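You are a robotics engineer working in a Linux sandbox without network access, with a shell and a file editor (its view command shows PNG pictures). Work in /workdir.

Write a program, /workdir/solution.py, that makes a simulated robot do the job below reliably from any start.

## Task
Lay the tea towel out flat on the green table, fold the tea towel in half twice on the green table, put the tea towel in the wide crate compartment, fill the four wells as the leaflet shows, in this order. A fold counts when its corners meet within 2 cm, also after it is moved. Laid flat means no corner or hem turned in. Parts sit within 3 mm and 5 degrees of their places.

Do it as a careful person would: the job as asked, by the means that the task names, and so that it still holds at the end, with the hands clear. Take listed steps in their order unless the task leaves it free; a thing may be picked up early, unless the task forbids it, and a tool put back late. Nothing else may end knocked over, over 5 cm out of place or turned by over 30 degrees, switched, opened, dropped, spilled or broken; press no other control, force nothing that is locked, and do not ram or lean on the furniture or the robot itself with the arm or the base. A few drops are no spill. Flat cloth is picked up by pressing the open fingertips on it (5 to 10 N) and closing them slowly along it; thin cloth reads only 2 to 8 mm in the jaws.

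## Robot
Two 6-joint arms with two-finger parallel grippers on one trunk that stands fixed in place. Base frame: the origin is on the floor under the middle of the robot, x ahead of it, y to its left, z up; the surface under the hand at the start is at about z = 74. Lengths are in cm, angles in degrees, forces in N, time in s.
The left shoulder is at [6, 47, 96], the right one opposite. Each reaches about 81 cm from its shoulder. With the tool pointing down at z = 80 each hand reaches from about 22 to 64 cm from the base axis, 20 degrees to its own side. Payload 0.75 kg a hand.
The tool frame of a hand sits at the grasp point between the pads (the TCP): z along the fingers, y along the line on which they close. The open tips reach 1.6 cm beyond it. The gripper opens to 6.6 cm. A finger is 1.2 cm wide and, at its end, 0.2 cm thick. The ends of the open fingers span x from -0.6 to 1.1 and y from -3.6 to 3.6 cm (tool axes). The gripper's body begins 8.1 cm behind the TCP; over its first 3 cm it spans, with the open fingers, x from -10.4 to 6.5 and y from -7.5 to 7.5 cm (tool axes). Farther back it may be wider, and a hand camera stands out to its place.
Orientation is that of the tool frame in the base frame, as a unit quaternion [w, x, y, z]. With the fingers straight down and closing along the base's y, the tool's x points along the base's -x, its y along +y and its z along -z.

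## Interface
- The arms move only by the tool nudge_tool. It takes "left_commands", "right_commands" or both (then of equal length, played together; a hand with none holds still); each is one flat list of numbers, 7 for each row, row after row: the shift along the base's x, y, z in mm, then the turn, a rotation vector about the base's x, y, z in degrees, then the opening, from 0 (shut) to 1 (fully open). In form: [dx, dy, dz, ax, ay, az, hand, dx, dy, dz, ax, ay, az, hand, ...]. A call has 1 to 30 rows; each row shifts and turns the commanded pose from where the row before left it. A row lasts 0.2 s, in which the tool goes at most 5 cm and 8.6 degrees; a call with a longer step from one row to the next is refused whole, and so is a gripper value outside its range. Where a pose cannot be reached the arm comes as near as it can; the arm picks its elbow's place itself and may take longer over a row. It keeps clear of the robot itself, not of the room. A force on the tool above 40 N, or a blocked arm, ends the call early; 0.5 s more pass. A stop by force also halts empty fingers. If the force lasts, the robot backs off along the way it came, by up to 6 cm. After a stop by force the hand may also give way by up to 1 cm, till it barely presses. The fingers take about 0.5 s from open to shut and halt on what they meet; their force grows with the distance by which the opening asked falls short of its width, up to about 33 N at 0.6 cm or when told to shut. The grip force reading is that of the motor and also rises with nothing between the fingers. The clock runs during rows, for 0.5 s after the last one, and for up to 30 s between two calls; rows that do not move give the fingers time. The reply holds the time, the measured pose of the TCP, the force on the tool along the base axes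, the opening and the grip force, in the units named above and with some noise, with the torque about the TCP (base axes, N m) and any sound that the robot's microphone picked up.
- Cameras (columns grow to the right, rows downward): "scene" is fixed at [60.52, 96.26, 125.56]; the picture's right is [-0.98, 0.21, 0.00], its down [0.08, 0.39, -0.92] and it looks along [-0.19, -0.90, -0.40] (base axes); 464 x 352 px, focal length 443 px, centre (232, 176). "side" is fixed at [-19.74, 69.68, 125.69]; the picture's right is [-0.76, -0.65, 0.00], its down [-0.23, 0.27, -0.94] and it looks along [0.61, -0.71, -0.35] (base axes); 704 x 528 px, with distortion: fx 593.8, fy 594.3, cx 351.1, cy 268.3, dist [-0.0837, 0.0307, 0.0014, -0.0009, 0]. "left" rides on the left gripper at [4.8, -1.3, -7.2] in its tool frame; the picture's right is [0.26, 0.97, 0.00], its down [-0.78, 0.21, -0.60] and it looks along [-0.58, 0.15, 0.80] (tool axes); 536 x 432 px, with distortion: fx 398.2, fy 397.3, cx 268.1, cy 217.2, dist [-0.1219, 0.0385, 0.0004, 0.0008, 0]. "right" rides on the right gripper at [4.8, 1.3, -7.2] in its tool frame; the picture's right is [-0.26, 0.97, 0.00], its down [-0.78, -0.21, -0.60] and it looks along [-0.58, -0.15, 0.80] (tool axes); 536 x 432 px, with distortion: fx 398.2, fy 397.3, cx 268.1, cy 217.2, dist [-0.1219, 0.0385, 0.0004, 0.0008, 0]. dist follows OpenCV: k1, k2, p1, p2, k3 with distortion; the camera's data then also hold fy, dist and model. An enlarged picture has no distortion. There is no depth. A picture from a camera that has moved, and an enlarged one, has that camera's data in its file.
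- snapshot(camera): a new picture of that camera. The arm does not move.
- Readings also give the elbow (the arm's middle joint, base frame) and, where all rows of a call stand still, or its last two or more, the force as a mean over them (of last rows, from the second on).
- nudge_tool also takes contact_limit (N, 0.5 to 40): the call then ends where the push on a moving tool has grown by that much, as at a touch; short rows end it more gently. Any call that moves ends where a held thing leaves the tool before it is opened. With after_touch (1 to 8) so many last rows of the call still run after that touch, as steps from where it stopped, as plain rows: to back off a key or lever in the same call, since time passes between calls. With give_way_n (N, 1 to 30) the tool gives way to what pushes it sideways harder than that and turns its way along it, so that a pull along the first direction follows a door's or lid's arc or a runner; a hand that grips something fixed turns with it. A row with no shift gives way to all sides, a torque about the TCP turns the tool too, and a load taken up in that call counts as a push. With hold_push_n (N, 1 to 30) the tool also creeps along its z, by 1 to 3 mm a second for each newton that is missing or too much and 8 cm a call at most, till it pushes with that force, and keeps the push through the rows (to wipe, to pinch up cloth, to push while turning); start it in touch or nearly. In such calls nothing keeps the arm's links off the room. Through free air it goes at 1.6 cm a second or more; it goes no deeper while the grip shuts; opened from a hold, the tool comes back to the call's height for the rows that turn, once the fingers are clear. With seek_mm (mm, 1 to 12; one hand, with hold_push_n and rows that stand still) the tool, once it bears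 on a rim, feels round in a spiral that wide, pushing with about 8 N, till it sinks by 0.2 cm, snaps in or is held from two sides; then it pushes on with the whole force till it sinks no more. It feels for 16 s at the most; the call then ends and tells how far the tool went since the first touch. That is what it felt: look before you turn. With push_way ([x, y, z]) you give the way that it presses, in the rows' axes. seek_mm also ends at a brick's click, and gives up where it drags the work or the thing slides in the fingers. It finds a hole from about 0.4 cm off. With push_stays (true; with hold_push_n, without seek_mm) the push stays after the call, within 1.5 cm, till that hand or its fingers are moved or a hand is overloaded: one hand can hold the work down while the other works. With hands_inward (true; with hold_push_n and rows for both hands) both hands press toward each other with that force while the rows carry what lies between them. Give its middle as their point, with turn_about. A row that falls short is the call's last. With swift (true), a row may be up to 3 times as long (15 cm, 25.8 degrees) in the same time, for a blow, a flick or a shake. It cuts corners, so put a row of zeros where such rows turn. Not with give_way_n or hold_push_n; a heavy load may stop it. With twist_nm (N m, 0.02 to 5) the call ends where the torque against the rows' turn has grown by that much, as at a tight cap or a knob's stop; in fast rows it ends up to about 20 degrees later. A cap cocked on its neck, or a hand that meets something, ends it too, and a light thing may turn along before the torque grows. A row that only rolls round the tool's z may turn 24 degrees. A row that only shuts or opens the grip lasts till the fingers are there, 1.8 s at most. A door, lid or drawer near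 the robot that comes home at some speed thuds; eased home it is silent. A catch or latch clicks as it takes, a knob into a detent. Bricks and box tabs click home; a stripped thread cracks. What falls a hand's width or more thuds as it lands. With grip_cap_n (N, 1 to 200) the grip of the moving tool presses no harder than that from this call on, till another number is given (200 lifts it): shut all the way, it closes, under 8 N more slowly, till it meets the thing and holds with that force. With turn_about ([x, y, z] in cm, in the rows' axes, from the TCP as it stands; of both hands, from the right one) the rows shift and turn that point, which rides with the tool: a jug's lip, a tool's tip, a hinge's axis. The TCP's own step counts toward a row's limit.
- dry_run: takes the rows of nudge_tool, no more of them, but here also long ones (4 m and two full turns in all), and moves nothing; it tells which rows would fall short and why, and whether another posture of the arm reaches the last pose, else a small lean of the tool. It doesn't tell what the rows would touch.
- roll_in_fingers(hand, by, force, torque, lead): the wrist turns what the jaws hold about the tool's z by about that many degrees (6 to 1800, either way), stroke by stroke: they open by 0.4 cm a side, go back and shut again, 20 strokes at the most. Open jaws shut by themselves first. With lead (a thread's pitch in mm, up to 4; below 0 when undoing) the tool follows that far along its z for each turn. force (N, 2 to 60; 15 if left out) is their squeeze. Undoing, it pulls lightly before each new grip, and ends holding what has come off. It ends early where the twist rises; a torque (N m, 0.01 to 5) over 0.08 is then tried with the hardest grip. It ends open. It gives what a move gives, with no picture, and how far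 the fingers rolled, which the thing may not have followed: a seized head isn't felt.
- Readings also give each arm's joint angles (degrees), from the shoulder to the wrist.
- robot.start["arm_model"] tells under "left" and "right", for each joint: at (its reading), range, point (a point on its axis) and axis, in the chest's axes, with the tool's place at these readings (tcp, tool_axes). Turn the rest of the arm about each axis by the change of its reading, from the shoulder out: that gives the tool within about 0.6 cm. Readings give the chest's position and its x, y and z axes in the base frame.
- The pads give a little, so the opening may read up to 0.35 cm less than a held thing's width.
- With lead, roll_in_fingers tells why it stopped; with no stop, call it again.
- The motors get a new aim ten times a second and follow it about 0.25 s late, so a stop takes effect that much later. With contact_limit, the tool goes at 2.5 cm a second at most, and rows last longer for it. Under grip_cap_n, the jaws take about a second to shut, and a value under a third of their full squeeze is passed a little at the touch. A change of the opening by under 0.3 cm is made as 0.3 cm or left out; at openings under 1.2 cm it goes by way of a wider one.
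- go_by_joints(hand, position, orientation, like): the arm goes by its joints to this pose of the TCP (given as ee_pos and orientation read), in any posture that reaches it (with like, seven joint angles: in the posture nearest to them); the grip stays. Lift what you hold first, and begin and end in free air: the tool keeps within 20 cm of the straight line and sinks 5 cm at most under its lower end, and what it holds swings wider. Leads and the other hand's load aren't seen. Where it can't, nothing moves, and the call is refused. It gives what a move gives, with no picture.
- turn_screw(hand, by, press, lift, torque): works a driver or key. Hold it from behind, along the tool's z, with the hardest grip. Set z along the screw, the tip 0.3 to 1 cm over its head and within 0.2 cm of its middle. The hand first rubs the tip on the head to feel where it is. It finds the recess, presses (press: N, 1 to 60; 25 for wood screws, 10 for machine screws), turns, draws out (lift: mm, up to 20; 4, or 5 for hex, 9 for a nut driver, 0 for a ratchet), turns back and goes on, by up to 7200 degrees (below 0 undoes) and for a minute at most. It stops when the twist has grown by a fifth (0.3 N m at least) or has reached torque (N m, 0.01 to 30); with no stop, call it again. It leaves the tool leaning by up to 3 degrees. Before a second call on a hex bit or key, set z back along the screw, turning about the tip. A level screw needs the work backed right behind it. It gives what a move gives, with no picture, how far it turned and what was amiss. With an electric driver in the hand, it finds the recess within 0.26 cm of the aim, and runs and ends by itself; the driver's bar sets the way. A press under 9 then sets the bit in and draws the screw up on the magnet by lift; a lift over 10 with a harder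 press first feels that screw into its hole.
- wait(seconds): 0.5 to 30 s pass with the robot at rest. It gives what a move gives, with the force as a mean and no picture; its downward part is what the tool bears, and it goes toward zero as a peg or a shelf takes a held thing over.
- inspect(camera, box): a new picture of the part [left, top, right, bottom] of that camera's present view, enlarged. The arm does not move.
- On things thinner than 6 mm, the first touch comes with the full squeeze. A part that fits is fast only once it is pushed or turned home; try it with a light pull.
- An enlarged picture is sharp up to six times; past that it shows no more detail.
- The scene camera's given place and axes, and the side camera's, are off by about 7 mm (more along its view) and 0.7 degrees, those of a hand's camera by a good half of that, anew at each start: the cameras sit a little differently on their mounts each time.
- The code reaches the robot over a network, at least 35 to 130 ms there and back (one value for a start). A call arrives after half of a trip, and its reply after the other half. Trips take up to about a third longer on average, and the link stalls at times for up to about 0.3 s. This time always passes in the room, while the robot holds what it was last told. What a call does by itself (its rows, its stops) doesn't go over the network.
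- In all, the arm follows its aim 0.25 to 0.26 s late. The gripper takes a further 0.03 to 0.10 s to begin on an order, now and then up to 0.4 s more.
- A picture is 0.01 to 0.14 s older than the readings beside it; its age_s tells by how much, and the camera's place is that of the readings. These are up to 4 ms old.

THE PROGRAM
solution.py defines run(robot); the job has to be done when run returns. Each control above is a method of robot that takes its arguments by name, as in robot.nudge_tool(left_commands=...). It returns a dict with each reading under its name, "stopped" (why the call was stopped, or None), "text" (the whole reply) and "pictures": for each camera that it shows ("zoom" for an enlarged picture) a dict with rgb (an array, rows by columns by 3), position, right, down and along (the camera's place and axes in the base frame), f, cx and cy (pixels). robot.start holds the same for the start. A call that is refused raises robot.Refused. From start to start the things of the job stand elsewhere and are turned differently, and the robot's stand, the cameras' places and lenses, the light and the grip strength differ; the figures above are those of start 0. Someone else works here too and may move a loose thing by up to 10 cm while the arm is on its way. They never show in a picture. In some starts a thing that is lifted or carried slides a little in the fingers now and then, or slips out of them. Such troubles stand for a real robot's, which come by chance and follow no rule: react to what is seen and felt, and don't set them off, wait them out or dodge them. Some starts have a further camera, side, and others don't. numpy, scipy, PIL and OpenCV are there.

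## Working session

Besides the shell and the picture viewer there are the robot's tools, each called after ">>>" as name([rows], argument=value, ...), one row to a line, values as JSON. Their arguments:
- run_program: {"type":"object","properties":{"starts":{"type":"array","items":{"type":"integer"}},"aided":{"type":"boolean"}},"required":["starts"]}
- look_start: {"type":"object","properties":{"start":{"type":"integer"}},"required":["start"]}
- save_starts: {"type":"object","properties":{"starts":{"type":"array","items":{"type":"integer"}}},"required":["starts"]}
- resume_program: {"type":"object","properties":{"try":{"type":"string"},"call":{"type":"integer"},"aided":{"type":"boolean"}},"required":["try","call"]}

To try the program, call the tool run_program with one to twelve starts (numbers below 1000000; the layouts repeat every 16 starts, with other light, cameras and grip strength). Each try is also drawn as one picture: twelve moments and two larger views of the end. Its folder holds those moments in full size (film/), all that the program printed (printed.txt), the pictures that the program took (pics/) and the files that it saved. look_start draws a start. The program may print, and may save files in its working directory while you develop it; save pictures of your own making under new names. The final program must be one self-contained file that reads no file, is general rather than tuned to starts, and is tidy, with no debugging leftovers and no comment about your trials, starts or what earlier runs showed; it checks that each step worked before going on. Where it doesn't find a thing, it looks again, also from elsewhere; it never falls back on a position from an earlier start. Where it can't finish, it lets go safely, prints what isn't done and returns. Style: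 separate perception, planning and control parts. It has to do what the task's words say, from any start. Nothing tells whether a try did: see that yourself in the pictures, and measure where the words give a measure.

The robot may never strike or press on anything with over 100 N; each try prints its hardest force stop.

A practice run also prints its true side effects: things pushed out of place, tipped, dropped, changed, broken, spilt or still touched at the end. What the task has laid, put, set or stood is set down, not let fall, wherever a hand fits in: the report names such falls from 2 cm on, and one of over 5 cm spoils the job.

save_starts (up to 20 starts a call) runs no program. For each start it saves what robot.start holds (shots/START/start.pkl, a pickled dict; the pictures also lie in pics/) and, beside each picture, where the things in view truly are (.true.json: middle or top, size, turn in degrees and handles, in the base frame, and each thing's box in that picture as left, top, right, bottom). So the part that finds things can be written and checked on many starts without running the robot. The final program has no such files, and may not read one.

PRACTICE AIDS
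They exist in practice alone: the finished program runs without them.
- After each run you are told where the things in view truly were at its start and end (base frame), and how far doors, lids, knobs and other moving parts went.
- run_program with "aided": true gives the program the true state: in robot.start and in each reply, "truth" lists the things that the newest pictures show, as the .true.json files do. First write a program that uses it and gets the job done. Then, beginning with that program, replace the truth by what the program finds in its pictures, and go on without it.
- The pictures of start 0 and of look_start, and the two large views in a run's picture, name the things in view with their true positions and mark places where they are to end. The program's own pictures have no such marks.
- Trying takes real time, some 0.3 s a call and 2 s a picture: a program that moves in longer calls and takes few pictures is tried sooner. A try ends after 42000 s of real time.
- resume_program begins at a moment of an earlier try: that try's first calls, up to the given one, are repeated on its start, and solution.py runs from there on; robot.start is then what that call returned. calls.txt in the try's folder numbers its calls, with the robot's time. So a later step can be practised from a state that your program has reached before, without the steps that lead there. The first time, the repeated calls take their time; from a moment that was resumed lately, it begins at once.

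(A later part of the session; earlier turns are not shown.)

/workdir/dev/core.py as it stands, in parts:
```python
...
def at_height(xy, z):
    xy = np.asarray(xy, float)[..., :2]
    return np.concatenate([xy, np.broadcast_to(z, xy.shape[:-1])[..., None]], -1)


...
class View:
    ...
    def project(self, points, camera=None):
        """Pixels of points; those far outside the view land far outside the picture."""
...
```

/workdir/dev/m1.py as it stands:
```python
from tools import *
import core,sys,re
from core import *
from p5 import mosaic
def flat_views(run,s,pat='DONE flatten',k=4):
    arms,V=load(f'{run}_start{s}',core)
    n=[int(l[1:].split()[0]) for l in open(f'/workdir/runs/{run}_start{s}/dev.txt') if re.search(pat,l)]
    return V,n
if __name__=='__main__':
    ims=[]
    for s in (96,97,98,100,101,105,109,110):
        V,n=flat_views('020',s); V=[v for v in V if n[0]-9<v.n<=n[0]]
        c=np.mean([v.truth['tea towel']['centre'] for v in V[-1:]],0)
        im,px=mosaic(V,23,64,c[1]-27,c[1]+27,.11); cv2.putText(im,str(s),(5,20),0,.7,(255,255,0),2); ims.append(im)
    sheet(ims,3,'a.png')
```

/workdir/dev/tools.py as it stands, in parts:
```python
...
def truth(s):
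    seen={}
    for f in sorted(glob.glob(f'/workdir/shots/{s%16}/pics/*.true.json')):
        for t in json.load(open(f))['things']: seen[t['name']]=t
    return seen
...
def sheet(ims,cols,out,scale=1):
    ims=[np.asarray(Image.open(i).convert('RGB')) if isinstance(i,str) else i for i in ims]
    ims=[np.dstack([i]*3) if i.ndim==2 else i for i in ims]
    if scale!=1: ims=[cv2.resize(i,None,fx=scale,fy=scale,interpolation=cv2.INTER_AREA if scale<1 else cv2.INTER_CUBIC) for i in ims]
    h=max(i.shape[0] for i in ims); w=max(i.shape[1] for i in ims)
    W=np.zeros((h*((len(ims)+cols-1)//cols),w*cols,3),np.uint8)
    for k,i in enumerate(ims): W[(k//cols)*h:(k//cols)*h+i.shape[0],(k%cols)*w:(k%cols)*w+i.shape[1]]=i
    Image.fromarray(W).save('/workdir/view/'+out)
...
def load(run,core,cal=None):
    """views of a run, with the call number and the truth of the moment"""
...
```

```bash
cd /workdir; cat src/d_towel.py; cat dev/v24.py dev/log1.py dev/last.py dev/devkit.py
```

```text
# ======================================================================================
# Perception: the towel
# ======================================================================================

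TOWEL_LENGTH, TOWEL_WIDTH = 45.2, 31.2
# A short hem is taken so far from its left corner, which is not to be creased.
HEM_SPARED = 7.0
# A corner's place, the direction of the hem that it is to be held by, and that of its other hem.
Corner = namedtuple("Corner", "p a b")
# A hem's corners by the hand that takes them, its length, whether it is a long one, and the sign
# of x on the side where the cloth lies once the hem is turned across the robot.
Hem = namedtuple("Hem", "corners length long side")


def square_corner(p, a, inside):
    return Corner(p, a, across(a) * np.sign(across(a) @ inside))


class Quad:
    """Four corners: near right, far right, far left and near left."""

    def __init__(self, corners):
        self.corners = np.array(corners)
        self.centre = self.corners.mean(0)
        self.ends = {"right": self.corners[:2].mean(0), "left": self.corners[2:].mean(0)}
        self.leftward = unit(self.ends["left"] - self.ends["right"])
        self.away = -across(self.leftward)
        sides = norm(np.roll(self.corners, -1, 0) - self.corners)
        self.widths, self.lengths = sides[::2], sides[1::2]

    def misfit(self, length, width):
        return max(abs(self.lengths - length).max(), abs(self.widths - width).max())


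class Towel:
    """The outline of the cloth on the table, counter-clockwise in even steps."""

    STEP = 0.25

    def __init__(self, views, low, high, blocks):
        top = TopView(views, low, high, 0.15)
        red = top.count("red") > 0
        cloth = (top.count("cloth") > 0) & ~top.bare & top.outside(blocks, 0.3)
        cloth = ndimage.binary_fill_holes(shrunk(grown(top.patch(cloth, red), 3), 3))
        self.area, self.centre = cloth.sum() * top.cell ** 2, top.xy[cloth].mean(0)
        if (red & cloth).sum() * top.cell ** 2 < 6:
            raise Failure("the towel is not in sight")
        cells = max(cv2.findContours(cloth.astype(np.uint8), cv2.RETR_EXTERNAL, cv2.CHAIN_APPROX_NONE)[0], key=len)
        ring = ndimage.gaussian_filter1d(top.xy[cells[:, 0, 1], cells[:, 0, 0]], 1.5, axis=0, mode="wrap")
        way = np.r_[0, np.cumsum(norm(np.diff(ring, axis=0)))]
        self.points = np.array([np.interp(np.arange(0, way[-1], self.STEP), way, part) for part in ring.T]).T
        self.outward = -across(unit(self.ahead(0.75) - self.ahead(-0.75)))
        self.seen = top.at(top.bare, self.points + self.outward * 0.7)
        self.cut = (np.minimum(self.points - low, high - self.points) < 1.2).any(1)
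        self.striped = np.array([top.at(red, self.points - self.outward * depth) for depth in (0.8, 1.3, 1.8, 2.3)])

    def ahead(self, way):
        return np.roll(self.points, -round(way / self.STEP), axis=0)

    def unseen(self):
        """The middle of the longest stretch of the outline that no view shows, or None."""
        labels, count = ndimage.label(~self.seen & ~self.cut)
        longest = max((self.points[labels == k + 1] for k in range(count)), key=len, default=[])
        return longest.mean(0) if len(longest) * self.STEP > 3 else None

    def edge(self, p, way, inward, reach):
        """The straight edge that runs from near p along that way: a point on it, and its direction."""
        for band in (3.0, 1.0):
            local = (self.points - p) @ np.array([way, inward]).T
            on = self.seen & (local[:, 0] > 1) & (local[:, 0] < reach) & (abs(local[:, 1]) < band)
            on &= self.outward @ inward < -0.8
            if on.sum() * self.STEP > 2.5:
                fit = cv2.fitLine(self.points[on].astype(np.float32), cv2.DIST_L1, 0, 0.01, 0.01).ravel().astype(float)
                way = fit[:2] * np.sign(fit[:2] @ way)
                p, inward = fit[2:] + way * ((p - fit[2:]) @ way), square_corner(p, way, inward).b
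        return p, way

    def corner_near(self, guess, reach=11.0):
        """Where the edges meet that run roughly like a guessed corner's."""
        (p, a), (q, b) = self.edge(guess.p, guess.a, guess.b, reach), self.edge(guess.p, guess.b, guess.a, reach)
        if abs(a @ b) > 0.7:
            return guess
        return Corner(p + a * ((q - p) @ across(b)) / (a @ across(b)), a, b)

    def outermost(self, angle):
        """The corner that sticks out farthest along a heading."""
        p = self.points[self.seen][np.argmax(self.points[self.seen] @ along(angle))]
        corner = self.corner_near(Corner(p, along(angle + 135), along(angle - 135)))
        return corner if norm(corner.p - p) < 1.5 else corner._replace(p=p)

    @cached_property
    def quad(self):
        box = cv2.boxPoints(cv2.minAreaRect(self.points.astype(np.float32))).astype(float)
        box = np.array(sorted(box, key=lambda p: heading(p - box.mean(0))))
        box = max((np.roll(box, k, 0) for k in range(4)), key=lambda b: unit(b[3] - b[0])[1])
        return Quad([self.corner_near(Corner(p, unit(box[(i + 1) % 4] - p), unit(box[i - 1] - p))).p
                     for i, p in enumerate(box)])

    def raggedness(self):
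        """How far the outline strays from its four sides, or falls short of their corners."""
        ring = self.quad.corners.astype(np.float32)
        strays = max(abs(cv2.pointPolygonTest(ring, tuple(p), True)) for p in self.points[self.seen])
        return max(strays, norm(self.points[:, None] - ring).min(0).max())

    def measures(self, length, width, tolerance):
        """Whether the cloth lies as a rectangle of that size."""
        return self.quad.misfit(length, width) < tolerance and self.raggedness() < tolerance

    def corner_at(self, i, way):
        """The corner at a point of the outline, to be held by the hem that runs that way round."""
        a, b = (unit(self.ahead(side * 4.0)[i] - self.points[i]) for side in (way, -way))
        return Corner(self.points[i], *(along(heading(a + b) - 45 * side) for side in (way, -way)))

    def hems(self):
        """Stretches between two corners that look like a whole hem, each with its likeness.

        The stripes end on the short hems and run alongside the long ones.
        """
        before, after = unit(self.points - self.ahead(-2.5)), unit(self.ahead(2.5) - self.points)
        bend = np.degrees(np.arctan2((across(before) * after).sum(1), (before * after).sum(1))) * self.seen
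        tips = np.flatnonzero((bend == ndimage.maximum_filter1d(bend, 17, mode="wrap")) & (bend > 35))
        bordered = self.striped.any(0)
        for i, j in itertools.permutations(tips, 2):
            stretch = np.arange(i - 16, j + 16 + len(bend) * (j < i)) % len(bend)
            length, middle, beyond = (len(stretch) - 32) * self.STEP, stretch[28:-28], np.r_[stretch[:12], stretch[-12:]]
            if not 20 < length < 50:
                continue
            long = length > 37.5
            likeness = (min(bend[i], 90) + min(bend[j], 90) - max(0, abs(bend[middle]).max() - 30) / 2) / 45
            likeness -= abs(length - (TOWEL_LENGTH if long else TOWEL_WIDTH)) / 3
            if long:
                likeness += 8 * bordered[middle].mean() * (norm(self.points[i] - self.points[j]) / length) ** 2
            else:
                labels, count = ndimage.label(self.striped[0, middle])
                stripe_ends = sum(0.4 < (labels == k + 1).sum() * self.STEP < 2.4 for k in range(count))
                likeness += min(stripe_ends, 4) * 0.75 + 3 * bordered[beyond].mean()
            first, second = self.corner_at(i, 1), self.corner_at(j, -1)
            if long and first.p[1] > second.p[1]:
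                yield likeness, Hem({"left": first, "right": second}, length, long, 1)
            elif long:
                yield likeness, Hem({"left": second, "right": first}, length, long, -1)
            elif unit(second.p - first.p) @ along(75) > -0.2:
                k = j - round(HEM_SPARED / self.STEP)
                way = unit(self.ahead(-2.0)[k] - self.ahead(2.0)[k])
                yield likeness, Hem({"left": Corner(self.points[k], way, -across(way)), "right": first}, length - HEM_SPARED, long, 1)
def variant(n):
    global SCOOP_SHIFT
    SCOOP_SHIFT = (0.0, 2.0)[n % 2]; TowelWork.DROP = (2.5, 1.0)[n // 2 % 2]; say('variant shift', SCOOP_SHIFT, 'drop', TowelWork.DROP)
    for name in ('flatten', 'fold_lengthwise', 'fold_across', 'pack'): go_on(name)
    ItemWork.fill_well = lambda *a: None
    f = TowelWork.choose_hem
    def limited(s, t):
        s.n = getattr(s, 'n', 0) + 1
        if s.n > 4: raise KeyboardInterrupt
        return f(s, t)
    TowelWork.choose_hem = limited


# ---- logging for practice
job = run
def number(): return int(os.getcwd().split('start')[-1].split('_')[0])
TAP = None
NAMES = dict(zip(ITEMS, ('candle tin', 'wax melt bar', 'blue matchbox', 'small oil bottle')))
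def say(*a): TAP.say(*a)
def fresh():
    TAP.snapshot(camera='scene'); return TAP.truth
def tw(tag, side=False):
    if side and 'side' in TAP.start['pictures']: TAP.snapshot(camera='side')
    T = fresh().get('tea towel')
    if T: say(tag, 'open', T['lies_open'], 'top', T['top_z'], T['own_corners'])
def ti(item, tag, pose=None):
    T = TAP.truth.get(NAMES[item])
    if T: say(tag, item.name, T['centre'], 'yaw', T['yaw'], 'tilt', T['tilt'], '' if pose is None else 'est err %s dyaw %.0f up %.0f' % (pose.p - T['centre'], wrap(heading(pose.R[:, 0]) - T['yaw'], 180), pose.R[2, 2]))
def hook(cls, name, before=None, after=None):
    f = getattr(cls, name)
    def g(self, *a, **k):
        if before: before(self, *a)
        r = f(self, *a, **k)
        if after: after(self, r, *a)
        return r
    setattr(cls, name, g)
def fhook(name, after):
    f = globals()[name]
    def g(*a, **k):
        r = f(*a, **k); after(r, *a); return r
    globals()[name] = g
def fail(self, *a):
    Exception.__init__(self, *a); say('FAILURE', *a, [f.name for f in traceback.extract_stack()[-8:-1] if f.name != 'g'])
Failure.__init__ = fail
def rep(g, hands, tag):
    for h in hands:
        a, b = g.pose(h), g.target(h); say(tag, h[0], 'tip', tip_of(a), 'err', tip_of(a) - tip_of(b), 'op', g.opening(h), 'F', g.force(h))
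def surveyed(s, r):
    pickle.dump({h: a.errors for h, a in s.rig.arms.items()}, open('cal.pkl', 'wb'))
    say('crate', s.crate.p, heading(s.crate.R[:, 0]), 'leaflet', s.leaflet.p, 'edges', s.layout.near_edge, s.layout.left_edge)
    for it in ITEMS: ti(it, 'found', s.places[it]) if s.places[it] else say('NOT FOUND', it.name)
hook(Scene, 'survey', after=surveyed)
hook(Scene, 'find_item', after=lambda s, r, it, *a: (fresh(), ti(it, 'refound', s.places[it])))
def seen(s, t, *a):
    say('seen', t.quad.corners.round(1).tolist(), 'L', t.quad.lengths, 'W', t.quad.widths, 'rag %.1f area %.0f' % (t.raggedness(), t.area)); tw('is', True)
hook(Scene, 'see_towel', after=seen)
for cls, names in ((TowelWork, ('flatten', 'fold_lengthwise', 'fold_across', 'pack')), (ItemWork, ('clear_table', 'fill_well'))):
    for n in names: hook(cls, n, lambda s, *a, n=n: say('STAGE', n, *[x.name for x in a]), lambda s, r, *a, n=n: say('DONE', n, *[x.name for x in a]))
hook(TowelWork, 'choose_hem', after=lambda s, r, t: say('hem', [r[0].corners[h].p for h in HANDS], r[0].length, 'pull', r[1]))
hook(Rig, 'pinch', lambda g, P, *a: say('pinch', [(h[0], k.spot, round(k.yaw), k.pitch) for h, k in P.items()]), lambda g, r, P, *a: (rep(g, P, 'pinched'), [g.look(h) for h in P], tw('pinched')))
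hook(Rig, 'let_go', lambda g, P, *a: (rep(g, P, 'held'), tw('held')))
hook(Rig, 'unpinch', lambda g, P, *a: (rep(g, P, 'held'), tw('held')), lambda g, r, P, *a: ([g.look(h) for h in P], tw('opened')))
hook(Rig, 'iron', lambda g, P, *a: tw('unironed') if len(P) == 1 else 0, lambda g, r, P, *a: ([g.look(h) for h in P], tw('ironed')))
hook(Rig, 'press', after=lambda g, r, P, *a: (say('level', r), rep(g, P, 'pressed')))
hook(TowelWork, 'trail', after=lambda s, r, *a: tw('trailed', True))
hook(TowelWork, 'take_overhang', after=lambda s, r, *a: (say('depth', r), rep(s.rig, ['left'], 'drawn'), tw('drawn', True)))
hook(TowelWork, 'pack', after=lambda s, r: tw('packed', True))
fhook('towel_in_crate', lambda r, *a: (say('in crate', r), tw('crate', True)))
fhook('align_wells', lambda r, v, c, i: say('wells', r[0].p, heading(r[0].R[:, 0]), 'share %.2f' % r[1]))
fhook('shows_seated', lambda r, v, it, p: (fresh(), say('seated?', r), ti(it, 'final')))
hook(ItemWork, 'pick', after=lambda s, r, h, it, grip: (ti(it, 'picked', r), rep(s.rig, [h], 'grip')))
hook(ItemWork, 'insert', after=lambda s, r, h, *a: (rep(s.rig, [h], 'down'), s.rig.look(h)))
hook(Rig, 'feel_for_hole', lambda g, h: rep(g, [h], 'RIM'), lambda g, r, h: (rep(g, [h], 'felt'), say(g.reading['text'][:200].replace('\n', ' | '))))
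def settled(g, r, hands, tol=0, *a):
    if tol == 0.07:
        g.look('right'); rep(g, hands, 'over well'); it = g.item; fresh(); ti(it, 'hover')
hook(Rig, 'settle', after=settled)
hook(ItemWork, 'transfer', lambda s, h, it, *a: setattr(s.rig, 'item', it), lambda s, r, h, it, g, goal, *a: ti(it, 'put %s' % r, goal) if fresh() else 0)
def go_on(name):
    f = getattr(TowelWork, name)
    def g(self):
        if getattr(self, 'broken', False): return
        try: f(self)
        except Failure:
            self.broken = True; say('TOWEL GIVEN UP in', name); self.rig.set_down_cloth()
    setattr(TowelWork, name, g)
def main(robot):
    global TAP
    TAP = robot; variant(number()); job(robot)
run = practice


# ---- development only
import pickle, time, os, sys, traceback
np.set_printoptions(precision=2, suppress=True, linewidth=200)
T0 = time.time(); np.set_printoptions(legacy='1.25')
class Tap:
    def __init__(s, robot):
        s.robot = robot; s.start = robot.start; s.Refused = robot.Refused; s.log = [('start', {}, robot.start)]
        s.truth = {t['name']: t for t in robot.start.get('truth', [])}; s.out = open('dev.txt', 'w'); s.t = robot.start.get('t', 0); s.n = 0
    def say(s, *a):
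        print('[%d %.0fs %.0fr]' % (s.n, s.t, time.time() - T0), *a, file=s.out, flush=True)
    def __getattr__(s, name):
        def call(**kw):
            r = getattr(s.robot, name)(**kw); s.n += 1
            s.log.append((name, kw, r)); s.t = r.get('t', s.t)
            for t in r.get('truth', []): s.truth[t['name']] = t
            odd = [(k + ': ' + str(r[k]))[:130] for k in r if not k.startswith(('left_', 'right_', 'chest', 'left joints', 'right joints', 'stops so', 'stopped in')) and k not in ('t', 'text', 'pictures', 'truth', 'taken', 'head pan, tilt') and r[k] is not None]
            if odd and name != 'inspect': s.say('NOTE', name, odd)
            return r
        return call
    def save(s):
        pickle.dump(s.log, open('log.pkl', 'wb'))
def report(g, tag=''):
    for h in HANDS:
        a, b = g.pose(h), g.target(h)
        g.robot.say(tag, h[0], a.p, 'err', a.p - b.p, turn_vector(a.R @ b.R.T).round(1), 'F', g.force(h), 'op', g.opening(h), g.reading[h + '_finger_force'])
def practice(robot):
    tap = Tap(robot)
    try:
        main(tap)
    except BaseException:
        print(traceback.format_exc()[-250:]); tap.say(traceback.format_exc())
    tap.save()
```

```bash
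cd /workdir/runs; for s in 118 120 122 124 125 126; do echo == $s; grep -E "hem |trailed|FAILURE|NOTE|pinch \[|ironed|STAGE fold_l" 024_start$s/dev.txt | sed -n '1,9p' | sed 's/array//g' | cut -c1-230; done; ls 024_start115/pics | head -80 | tr '\n' ' '; cat ../dev/n1.py
```

```text
== 118
[77 102s 286r] hem [([ 54.08, -15.08]), ([ 33.04, -22.58])] 23.75 pull [-7.56 10.  ]
[89 118s 390r] hem [([ 52.53, -13.64]), ([ 29.97, -20.04])] 24.5 pull [-1.3 13. ]
[103 137s 494r] hem [([47.72, -6.29]), ([23.84, -5.75])] 24.75 pull [0. 2.]
[103 137s 494r] pinch [('l', ([44.83, -4.05]), -73, 18), ('r', ([29.8 , -5.44]), 70, 0)]
[120 172s 739r] trailed open 0.22 top 95.0 [[31.1, -2.7, 74.1], [52.4, 8.0, 74.1], [39.8, -7.9, 75.9], [33.8, -18.6, 91.0]]
[121 172s 741r] pinch [('l', ([40.85,  2.97]), -61, 0)]
[137 202s 1099r] NOTE nudge_tool ['stopped: stopped in row 2 (left hand): the held thing left the tool; the commanded pose is now the measured one']
[148 212s 1166r] ironed open 0.32 top 80.9 [[30.5, -8.9, 74.1], [18.6, -3.0, 75.1], [50.7, -24.3, 74.1], [26.5, -21.9, 74.1]]
[160 224s 1196r] hem [([21.06, -2.34]), ([ 50.59, -24.44])] 41.5 pull [0. 0.]
== 120
[60 81s 230r] FAILURE the matchbox is not where it was ['clear_table', 'shift', 'transfer', 'pick']
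[86 111s 303r] hem [([61.72, -5.27]), ([ 50.51, -23.38])] 23.25 pull [-6.7  8. ]
[97 126s 401r] hem [([58.96, -2.42]), ([ 43.68, -18.08])] 23.5 pull [-0.49  9.  ]
[97 126s 402r] pinch [('l', ([54.91, -2.91]), -38, 33), ('r', ([ 47.93, -13.89]), 112, 0)]
[114 161s 681r] trailed open 0.24 top 96.2 [[30.0, -2.9, 74.1], [47.9, 10.3, 74.1], [37.1, -9.4, 74.1], [35.4, -18.3, 91.5]]
[115 161s 682r] pinch [('l', ([35.2 , -1.88]), -54, 0)]
[140 194s 972r] ironed open 1.0 top 74.8 [[29.1, 18.6, 74.1], [60.1, 18.4, 74.1], [59.7, -26.8, 74.2], [28.0, -26.1, 74.1]]
[150 203s 1002r] STAGE fold_lengthwise
[150 203s 1002r] pinch [('l', ([41.5 , 16.16]), -91, 0), ('r', ([ 40.84, -23.66]), 89, 0)]
== 122
[77 109s 291r] hem [([63.91, -2.1 ]), ([ 55.29, -18.4 ])] 22.75 pull [-7.87  6.  ]
[89 128s 439r] hem [([61.96, -1.95]), ([ 48.18, -17.05])] 23.5 pull [-6.77  5.  ]
[89 128s 439r] pinch [('l', ([57.44, -3.34]), -46, 42), ('r', ([ 52.3 , -12.74]), 114, 0)]
[106 161s 672r] trailed open 0.31 top 95.1 [[33.0, 3.9, 75.3], [51.7, 13.0, 74.1], [33.3, -16.3, 74.1], [32.7, -17.1, 91.1]]
[107 161s 675r] pinch [('l', ([41.68,  6.49]), -90, 0)]
[138 208s 1103r] ironed open 0.63 top 77.1 [[34.6, 20.5, 74.1], [37.1, 24.7, 74.3], [55.5, -13.6, 74.1], [26.9, -19.8, 74.1]]
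[148 217s 1131r] hem [([39.48, 26.97]), ([ 55.35, -12.98])] 44.0 pull [-1.15 -6.  ]
[148 217s 1131r] pinch [('l', ([34.47, 23.73]), -80, 0), ('r', ([ 49.43, -12.25]), 106, 0)]
[179 264s 1518r] ironed open 0.94 top 75.7 [[34.2, 27.0, 74.1], [57.9, 20.3, 74.3], [59.8, -21.1, 74.1], [28.4, -18.0, 74.2]]
== 124
[46 56s 171r] FAILURE the candle tin is not where it was ['clear_table', 'shift', 'transfer', 'pick']
[82 106s 292r] FAILURE the oil bottle is not where it was ['clear_table', 'shift', 'transfer', 'pick']
[108 135s 380r] hem [([61.67,  3.81]), ([ 50.48, -13.91])] 23.75 pull [-3.73  3.  ]
[108 135s 380r] pinch [('l', ([58.01,  3.94]), -37, 24), ('r', ([53.22, -8.62]), 130, 0)]
[125 167s 608r] trailed open 0.26 top 95.6 [[38.2, -5.1, 74.1], [51.2, 4.7, 74.1], [41.7, -9.2, 76.2], [35.4, -17.6, 90.2]]
[126 167s 610r] pinch [('l', ([37.7,  2.4]), -81, 0)]
[150 205s 931r] ironed open 0.58 top 77.5 [[32.0, 19.2, 74.2], [43.7, 26.9, 74.1], [52.9, -14.1, 74.6], [34.3, -22.1, 74.1]]
[160 214s 960r] hem [([44.43, 26.09]), ([ 52.95, -14.33])] 42.25 pull [-1.01 -1.  ]
[160 214s 960r] pinch [('l', ([39.29, 23.07]), -82, 0), ('r', ([ 47.05, -13.5 ]), 105, 0)]
== 125
[73 95s 256r] FAILURE the candle tin is not where it was ['clear_table', 'shift', 'transfer', 'pick']
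[98 122s 326r] hem [([ 63.67, -13.24]), ([ 51.21, -30.56])] 23.75 pull [-8.1 17. ]
[110 139s 446r] hem [([58.62, -3.43]), ([ 41.  , -15.47])] 23.0 pull [-0.16 10.  ]
[110 139s 446r] pinch [('l', ([54.5 , -1.18]), -55, 30), ('r', ([ 45.96, -12.15]), 101, 0)]
[127 173s 685r] trailed open 0.25 top 95.9 [[34.4, 0.4, 74.1], [52.5, 6.9, 74.1], [33.9, -10.9, 74.1], [35.6, -17.7, 90.1]]
[128 173s 687r] pinch [('l', ([40.61,  3.31]), -61, 0)]
[142 201s 956r] NOTE nudge_tool ['stopped: stopped in row 2 (left hand): the held thing left the tool; the commanded pose is now the measured one']
[153 211s 1022r] ironed open 0.41 top 79.9 [[33.9, 0.9, 74.5], [23.6, -6.7, 67.4], [56.0, -20.0, 74.1], [32.4, -24.9, 74.2]]
[165 223s 1058r] hem [([ 50.44, -24.23]), ([ 29.48, -21.37])] 27.5 pull [ 0. 23.]
== 126
[91 124s 346r] hem [([ 58.62, -20.83]), ([ 40.12, -28.67])] 21.75 pull [-13.08  15.  ]
[101 141s 460r] hem [([ 52.03, -11.12]), ([ 31.67, -19.22])] 23.75 pull [ 0. 11.]
[101 141s 460r] pinch [('l', ([47.31, -9.04]), -62, 33), ('r', ([ 37.1 , -16.75]), 92, 0)]
[108 156s 533r] NOTE nudge_tool ['stopped: stopped in row 6 (left hand): the held thing left the tool; the commanded pose is now the measured one']
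[113 162s 599r] NOTE nudge_tool ['left hand out of reach, approached as far as the arm can: row 19 (row 19: the arm is stretched; short by 1.4 cm and 3.0 degrees)']
[113 162s 599r] FAILURE the towel was lost or caught on its way ['flatten', 'take_long_hem', 'trail', 'carry']
[114 166s 637r] NOTE nudge_tool ['stopped: stopped in row 17 (right hand): the force on the tool passed its limit at 40 N (the readings are from after the stop); th']
[116 171s 674r] NOTE nudge_tool ['right hand out of reach, approached as far as the arm can: row 9 (row 9: the arm would meet the other arm; short by 1.1 cm and 3.0']
[118 173s 693r] NOTE nudge_tool ['left hand out of reach, approached as far as the arm can: row 1 (row 1: the arm would meet the other arm; short by 2.3 cm and 5.0 ']
000_left.json 000_left.png 000_right.json 000_right.png 000_scene.json 000_scene.png 000_side.json 000_side.png 002_left.json 002_left.png 003_right.json 003_right.png 005_left.json 005_left.png 006_right.json 006_right.png 009_left.json 009_left.png 010_right.json 010_right.png 012_left.json 012_left.png 013_right.json 013_right.png 016_left.json 016_left.png 017_right.json 017_right.png 019_left.json 019_left.png 020_right.json 020_right.png 023_left.json 023_left.png 024_right.json 024_right.png 026_left.json 026_left.png 027_right.json 027_right.png 030_left.json 030_left.png 031_right.json 031_right.png 033_left.json 033_left.png 034_right.json 034_right.png 037_left.json 037_left.png 051_scene.json 051_scene.png 053_left.json 053_left.png 067_scene.json 067_scene.png 069_left.json 069_left.png 085_scene.json 085_scene.png 087_left.json 087_left.png 102_scene.json 102_scene.png 104_left.json 104_left.png 105_right.json 105_right.png 106_side.json 106_side.png 107_scene.json 107_scene.png 118_left.json 118_left.png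 119_right.json 119_right.png 120_scene.json 120_scene.png 126_side.json 126_side.png """n1.py RUN starts: mosaics of every laid towel (after each lay_out)"""
from m1 import *
ims=[]; run=sys.argv[1]; cols=0; rows=[]
for s in sys.argv[2:]:
    arms,V=load(f'{run}_start{s}',core); row=[]; on=laid=False
    for l in open(f'/workdir/runs/{run}_start{s}/dev.txt'):
        if 'STAGE' in l: on='flatten' in l
        if on and re.search(r'\] (ironed|opened) ',l): laid=int(l[1:].split()[0])
        if on and laid and ' seen ' in l:
            n=int(l[1:].split()[0]); W=[v for v in V if laid<v.n<=n]; c=W[-1].truth['tea towel']['centre']
            im,px=mosaic(W,22,65,c[1]-27,c[1]+27,.135); cv2.putText(im,f'{s}',(5,20),0,.7,(255,255,0),2); row.append(im); laid=False
    ims+=row
sheet(ims,4,'a.png')
```

```bash
cd /workdir/dev; cat m1.py tools.py | head -70; grep -n "def mosaic" -A14 p5.py
```

```text
from tools import *
import core,sys,re
from core import *
from p5 import mosaic
def flat_views(run,s,pat='DONE flatten',k=4):
    arms,V=load(f'{run}_start{s}',core)
    n=[int(l[1:].split()[0]) for l in open(f'/workdir/runs/{run}_start{s}/dev.txt') if re.search(pat,l)]
    return V,n
if __name__=='__main__':
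    ims=[]
    for s in (96,97,98,100,101,105,109,110):
        V,n=flat_views('020',s); V=[v for v in V if n[0]-9<v.n<=n[0]]
        c=np.mean([v.truth['tea towel']['centre'] for v in V[-1:]],0)
        im,px=mosaic(V,23,64,c[1]-27,c[1]+27,.11); cv2.putText(im,str(s),(5,20),0,.7,(255,255,0),2); ims.append(im)
    sheet(ims,3,'a.png')
import pickle,json,glob,numpy as np,cv2
from PIL import Image
from scipy.spatial.transform import Rotation as Rot
def truth(s):
    seen={}
    for f in sorted(glob.glob(f'/workdir/shots/{s%16}/pics/*.true.json')):
        for t in json.load(open(f))['things']: seen[t['name']]=t
    return seen
def start(s): return pickle.load(open(f'/workdir/shots/{s}/start.pkl','rb'))
def camR(p): return np.array([p['right'],p['down'],p['along']]).T
def proj(p,X,R=None,c=None):
    R=camR(p) if R is None else R; c=p['position'] if c is None else c
    Y=(np.asarray(X,float)-c)@R; x=Y[...,0]/Y[...,2]; y=Y[...,1]/Y[...,2]
    k1,k2,p1,p2,k3=p.get('dist',[0]*5); r2=x*x+y*y; k=1+k1*r2+k2*r2*r2
    return np.stack([p['f']*(x*k+2*p1*x*y+p2*(r2+2*x*x))+p['cx'],p.get('fy',p['f'])*(y*k+p1*(r2+2*y*y)+2*p2*x*y)+p['cy']],-1)
def shape(t):
    a,b,h=np.array(t['size'])/2; n=t['name']
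    th=np.linspace(0,2*np.pi,48)
    if n=='candle tin': P=[(a*np.cos(u),a*np.sin(u),z) for u in th for z in(-h,h)]
    elif 'bottle' in n: P=[(r*np.cos(u),r*np.sin(u),z) for u in th for r,z in((a,-h),(a,1.0),(1.0,h))]
    else: P=[(x,y,z) for x in(-a,a) for y in(-b,b) for z in(-h,h)]
    return Rot.from_euler('z',t['yaw'],degrees=True).apply(P)+t['centre']
def sheet(ims,cols,out,scale=1):
    ims=[np.asarray(Image.open(i).convert('RGB')) if isinstance(i,str) else i for i in ims]
    ims=[np.dstack([i]*3) if i.ndim==2 else i for i in ims]
    if scale!=1: ims=[cv2.resize(i,None,fx=scale,fy=scale,interpolation=cv2.INTER_AREA if scale<1 else cv2.INTER_CUBIC) for i in ims]
    h=max(i.shape[0] for i in ims); w=max(i.shape[1] for i in ims)
    W=np.zeros((h*((len(ims)+cols-1)//cols),w*cols,3),np.uint8)
    for k,i in enumerate(ims): W[(k//cols)*h:(k//cols)*h+i.shape[0],(k%cols)*w:(k%cols)*w+i.shape[1]]=i
    Image.fromarray(W).save('/workdir/view/'+out)
np.set_printoptions(precision=2,suppress=True,linewidth=220)
def load(run,core,cal=None):
    """views of a run, with the call number and the truth of the moment"""
    import os
    L=pickle.load(open(f'/workdir/runs/{run}/log.pkl','rb')); st=L[0][2]
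    s=int(run.split('start')[1].split('_')[0])
    if 'arm_model' not in st: st=start(s%16)
    arms={h:core.Arm(h,st) for h in core.HANDS}
    f=f'/workdir/runs/{run}/cal.pkl'
    if not os.path.exists(f): f=f'/workdir/runs/005_start{s}/cal.pkl'
    for h,e in (cal or pickle.load(open(f,'rb'))).items(): arms[h].errors=e
    out=[]; last=L[0][2]; T={}
    for i,(n,kw,r) in enumerate(L):
        if 'left_ee_pos' in r: last=r
        T=dict(T,**{t['name']:t for t in r.get('truth',[])})
        if n=='snapshot' and kw['camera'] in core.HANDS:
            h=kw['camera']; v=core.View(r['pictures'][h],arms[h],np.array(last[h+'_joint angles'])[core.Arm.JOINTS],last[h+'_opening']); v.n=i; v.truth=T; out.append(v)
    return arms,out
def rect(v,z,x0,x1,y0,y1,res=.2):
    X,Y=np.meshgrid(np.arange(x1,x0,-res),np.arange(y1,y0,-res),indexing='ij')
    u=v.project(np.dstack([X,Y,np.full_like(X,z)])).astype(np.float32)
    return cv2.remap(v.rgb,u[...,0],u[...,1],cv2.INTER_LINEAR)
5:def mosaic(V,x0,x1,y0,y1,res=.1):
6-    X,Y=np.meshgrid(np.arange(x1,x0,-res),np.arange(y1,y0,-res),indexing='ij'); G=np.dstack([X,Y,X*0+74.2]); acc=np.zeros(X.shape+(3,)); W=np.zeros(X.shape)
7-    for v in V:
8-        u=v.project(G).astype(np.float32); rm=lambda a:cv2.remap(a.astype(np.float32),u[...,0],u[...,1],cv2.INTER_LINEAR)
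9-        ok=rm(~v.fingers)>.99; d=G-v.camera.p; w=ok*(-d[...,2]/norm(d))**80+1e-30*ok; acc+=rm(v.rgb)*w[...,None]; W+=w
10-    return (acc/np.maximum(W,1e-40)[...,None]).astype(np.uint8).copy(),lambda p:(int((y1-p[1])/res),int((x1-p[0])/res))
11-if __name__=='__main__':
12-  for s in [0,1,2,3,4,5,8,9,12,13,14,15]:
13-    arms,V=load(f'005_start{s}',core); V=V[:20]; T=truth(s); c=np.array(T['tea towel']['centre']); c0=T['green table']['top']
14-    top=TopView(V,(15,-90),(92,62),.3); ne=find_near_edge(top)
15-    B=[Block((c0[0]-12.95,c0[1]-30),0,CRATE_SIZE/2,77.6)]+[Block(T[n]['centre'],T[n]['yaw'],np.array(T[n]['size'])/2+.5,80) for n in N]
16-    V=sorted(V,key=lambda v:norm(v.camera.p[:2]-c[:2]))[:4]; t0=time.time()
17-    t=Towel(V,(ne+.7,-45),(80,c0[1]+58),B); H=sorted(t.hems(),key=lambda h:-h[0]); h=H[0][1]; C=np.array(T['tea towel']['own_corners'])[:,:2]
18-    print(s,'near %.1f'%(ne-c0[0]+34),'%.1fs'%(time.time()-t0),[('%.1f'%a,b.length) for a,b in H[:3]],h.corners['left'].p-C[2],h.corners['right'].p-C[3],t.unseen())
19-    im,px=mosaic(V,c[0]-21,c[0]+21,c[1]-24,c[1]+22)
```

```bash
cd /workdir/dev; cat > n2.py <<'E'
"""n2.py RUN starts: trailing state: left camera (with the pinch marked) and scene camera"""
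from m1 import *
ims=[]; run=sys.argv[1]
for s in sys.argv[2:]:
    arms,V=load(f'{run}_start{s}',core); txt=open(f'/workdir/runs/{run}_start{s}/dev.txt').read()
    m=re.search(r'\[(\d+) [^\]]*\] trailed.*?(\[\[.*\]\])\n.*?array\(\[(.*?)\]\)',txt)
    if not m: continue
    n=int(m[1]); C=np.array(eval(m[2])); sp=np.array(eval(m[3])); v=[v for v in V if v.n==n+1][0]; im=v.rgb.copy()
    for i,c in enumerate(C):
        u=v.project(c).astype(int); cv2.putText(im,str(i),tuple(map(int,u)),0,.7,(0,0,255),2)
    cv2.circle(im,tuple(map(int,v.project(at_height(sp,74.2)))),5,(255,255,0),-1); cv2.putText(im,s,(5,20),0,.7,(255,255,0),2)
    ims.append(cv2.resize(im,None,fx=.75,fy=.75,interpolation=cv2.INTER_AREA))
sheet(ims,4,'a.png')
E
python n2.py 024 112 113 114 115 116 118 120 122 124 125
```

```text
(no output)
```

View /workdir/view/a.png

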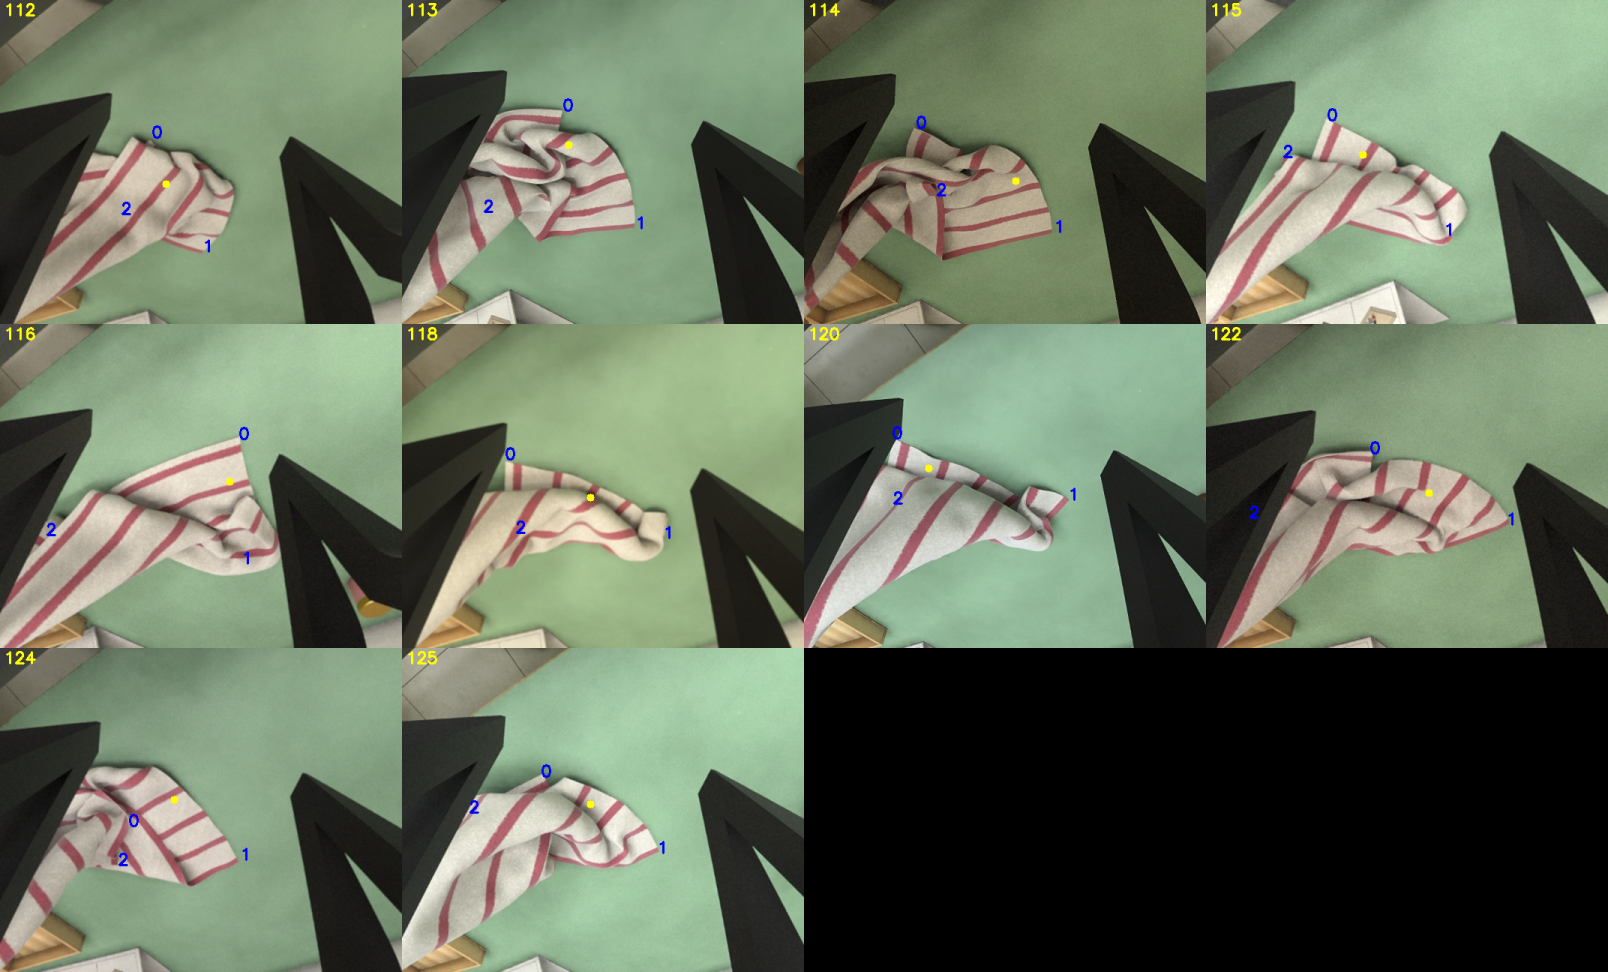

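```bash
cd /workdir/dev; grep -n "def trail" -A26 src020/h_job.py | cut -c1-170; grep -n "hanging" src020/f_plan.py; for s in 96 97 98 100 101 102 104 105 106 107 109 110; do grep -m1 trailed ../runs/020_start$s/dev.txt | cut -c1-150; done
cat > n3.py <<'E'
from m1 import *
ims=[]; run=sys.argv[1]
for s in sys.argv[2:]:
    arms,V=load(f'{run}_start{s}',core); txt=open(f'/workdir/runs/{run}_start{s}/dev.txt').read()
    m=re.search(r'\[(\d+) [^\]]*\] trailed.*?(\[\[.*\]\])\n',txt)
    if not m: continue
    n=int(m[1]); C=np.array(eval(m[2])); v=[v for v in V if v.n>n][0]; im=v.rgb.copy()
    for i,c in enumerate(C):
        u=v.project(c).astype(int); cv2.putText(im,str(i),tuple(map(int,u)),0,.7,(0,0,255),2)
    cv2.putText(im,s,(5,20),0,.7,(255,255,0),2)
    ims.append(cv2.resize(im,None,fx=.7,fy=.7,interpolation=cv2.INTER_AREA))
sheet(ims,4,'a.png')
E
python n3.py 020 96 97 98 100 101 102 104 105 106 107 109 110
```

```text
166:    def trail(self, sheet):
167-        """Hang the towel by a short hem and trail the other onto the table; the left hand keeps its corner."""
168-        rig, (x, y) = self.rig, self.scene.layout.hanging
169-        rig.carry(sheet.pinches, sheet.hoisted(rig.tips(), x, y, 45.5), 18, calm=True)
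170-        rig.carry(sheet.pinches, [sheet.at(x, y + 7, 40), sheet.at(x, y + 17, 28)], 14, calm=True)
171-        rig.jaws({"right": JAW_SPAN})
172-        left, right = (sheet.pinches[h] for h in HANDS)
173-        rig.move({"left": [left.carried(np.array([x - 12, y + 22, 97])), left.carried(np.array([x - 12, y + 28, 94]))],
174-                  "right": [right.carried(np.array([x + 11, y + 5, 106])), self.trailing_view(34)]}, 20, by_joints=True)
175-
176:    def trailing_view(self, distance):
177-        return viewing_pose("right", at_height(self.scene.layout.hanging + [-8, 3], TABLE_Z), distance, tool_axes(45))
178-
179-    def take_trailing_corner(self):
180-        for attempt in range(3):
181-            p, short_hem, long_hem = self.scene.outline([self.rig.look("right")]).outermost(-135)
182-            pinch = cheapest(corner_pinches(self.arms["right"], Corner(p, long_hem, short_hem), 90, 1.0,
183-                                            3.4 + 0.4 * attempt, self.rig.blocks), "pinch the towel's corner")
184-            self.rig.pinch({"right": pinch})
185-            if self.rig.holds(HANDS):
186-                return pinch
187-            self.rig.jaws({"right": JAW_SPAN})
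188-            self.rig.move({"right": self.trailing_view(36)}, 20, by_joints=True)
189-        raise Failure("a pinch missed the towel")
190-
191-    def lay_out(self, sheet):
192-        """Hang the towel by a long hem, cast its free hem onto the table and lay the rest toward the robot."""
193-        rig, shift, y = self.rig, self.scene.layout.shift, self.scene.layout.towel_y
194-        rig.carry(sheet.pinches, sheet.hoisted(rig.tips(), 53.5 + shift, y, 31.8) + [sheet.at(64.5 + shift, y, 30.6)],
195-                  16, calm=True)
196-        rig.carry(sheet.pinches, [sheet.at(x + shift, y, height) for x, height in self.CAST])
197-        rig.carry(sheet.pinches, [sheet.at(31.2 + shift, y, self.RELEASE_HEIGHT + 0.8),
198-                                  sheet.at(30.2 + shift, y, self.RELEASE_HEIGHT)], 12)
199-        rig.let_go(sheet.pinches)
200-
201-    # ---- folding
202-
170:        self.hanging = np.array([44 + self.shift, max(-11.0, crate_side + 8.5)])
[135 187s 960r] trailed open 0.42 top 95.1 [[58.6, -3.0, 74.1], [29.8, -14.6, 74.1], [32.5, 17.3, 94.8], [35.6, 11.7, 74.9]]
[104 147s 624r] trailed open 0.39 top 95.4 [[53.4, -4.9, 74.1], [22.6, -10.1, 74.1], [30.0, 16.3, 93.3], [37.7, 7.1, 76.7]]
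[157 234s 1170r] trailed open 0.38 top 95.0 [[51.5, -2.7, 74.2], [35.9, -13.2, 74.1], [31.6, 16.7, 93.8], [38.0, 9.5, 74.4]]
[140 195s 867r] trailed open 0.36 top 94.7 [[54.6, -5.0, 74.1], [24.0, -6.1, 74.1], [35.3, 19.7, 93.5], [40.0, 7.1, 74.6]]
[91 135s 566r] trailed open 0.43 top 95.6 [[58.4, 3.7, 74.1], [34.6, -16.3, 74.1], [30.7, 16.5, 95.6], [36.8, 6.9, 75.4]]
[140 207s 956r] trailed open 0.28 top 95.4 [[44.6, 1.4, 74.2], [38.6, -10.8, 74.1], [30.7, 16.5, 94.0], [37.1, 7.8, 75.1]]
[167 227s 1136r] trailed open 0.38 top 95.2 [[58.2, -12.1, 74.8], [31.4, -1.4, 74.1], [33.8, 18.6, 93.8], [28.3, 7.4, 74.1]]
[177 251s 1216r] trailed open 0.46 top 94.8 [[57.6, -1.7, 74.1], [29.0, -13.6, 74.1], [31.4, 17.0, 93.8], [41.0, 5.6, 75.0]]
[179 232s 1274r] trailed open 0.45 top 95.1 [[60.6, 2.9, 74.1], [34.8, -14.7, 74.1], [33.2, 16.6, 94.3], [37.0, 3.8, 75.0]]
[140 206s 945r] trailed open 0.24 top 95.4 [[52.1, 1.8, 74.4], [39.4, -5.8, 74.1], [30.5, 15.8, 95.4], [46.8, 12.0, 74.1]]
```

View /workdir/view/a.png

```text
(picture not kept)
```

```bash
cd /workdir/dev; cat m9.py | cut -c1-220; cat ed.py
```

```text
from m1 import *
import os
ims=[]
if not os.path.exists('h9.pkl'):
  H={}
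  for s in range(16):
    T=truth(s); c0=T['green table']['top']; r=[f'{k}_start{n}' for k,n in (('020',96+s),('005',s)) if glob.glob(f'/workdir/runs/{k}_start{n}/log.pkl')]
    if not r: continue
    arms,V=load(r[0],core); V=V[:20]; c=T['tea towel']['centre']; V=sorted(V,key=lambda v:norm(v.camera.p[:2]-c[:2]))[:5]
    N=('candle tin','wax melt bar','blue matchbox','small oil bottle')
    B=[Block((c0[0]-12.95,c0[1]-30),0,CRATE_SIZE/2,77.6)]+[Block(T[n]['centre'],T[n]['yaw'],np.array(T[n]['size'])/2+.5,80) for n in N if n in T]
    t=Towel(V,np.array((c0[0]-33.3,-45)),np.array((80,c0[1]+58)),B); im,px=mosaic(V,26,72,-28,26,.13)
    H[s]=(t,im,B[:1],arms,c0[0]-34)
  pickle.dump(H,open('h9.pkl','wb'))
H=pickle.load(open('h9.pkl','rb')); px=lambda p:(int((26-p[1])/.13),int((72-p[0])/.13))
for s,(t,im,B,arms,ne) in H.items():
    im=im.copy(); L=sorted(t.hems(),key=lambda h:-h[0]); hem=L[0][1]; P=plan_hem_pinches(arms,hem,B+[STAND])
    cv2.putText(im,f'{s} {hem.length:.0f} '+(str([k.pitch for k in P.values()]) if P else str(plan_pull(arms,t,hem,ne).round())),(5,25),0,.7,(255,255,0),2)
    for k in hem.corners.values(): cv2.line(im,px(k.p),px(k.p+k.a*4),(255,0,255),1); cv2.line(im,px(k.p),px(k.p+k.b*3),(0,255,255),1)
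    for k in (P or {}).values():
        for q in (k.spot,k.spot+k.out*k.width): cv2.line(im,px(q-across(k.out)*.7),px(q+across(k.out)*.7),(0,0,255),3)
    ims.append(im)
sheet(ims,4,'a.png')
def sub(f,a,b,end=None):
    s=open('/workdir/src/'+f).read()
    assert s.count(a)==1,(f,a,s.count(a))
    i=s.index(a); j=s.index(end,i) if end else i+len(a)
    open('/workdir/src/'+f,'w').write(s[:i]+b+s[j:])
```

```bash
cd /workdir/dev; cat > m10.py <<'E'
from m1 import *
H=pickle.load(open('h9.pkl','rb')); ims=[]
for s,(t,im,B,arms,ne) in H.items():
    im=im.copy(); px=lambda p:(int((26-p[1])/.13),int((72-p[0])/.13)); C=truth(s)['tea towel']['own_corners']
    for i,c in enumerate(C): cv2.putText(im,str(i),px(c),0,.5,(0,0,255),2)
    cv2.putText(im,f'{s}',(5,25),0,.7,(255,255,0),2); ims.append(im)
sheet(ims,4,'a.png')
E
python m10.py
```

```text
(no output)
```

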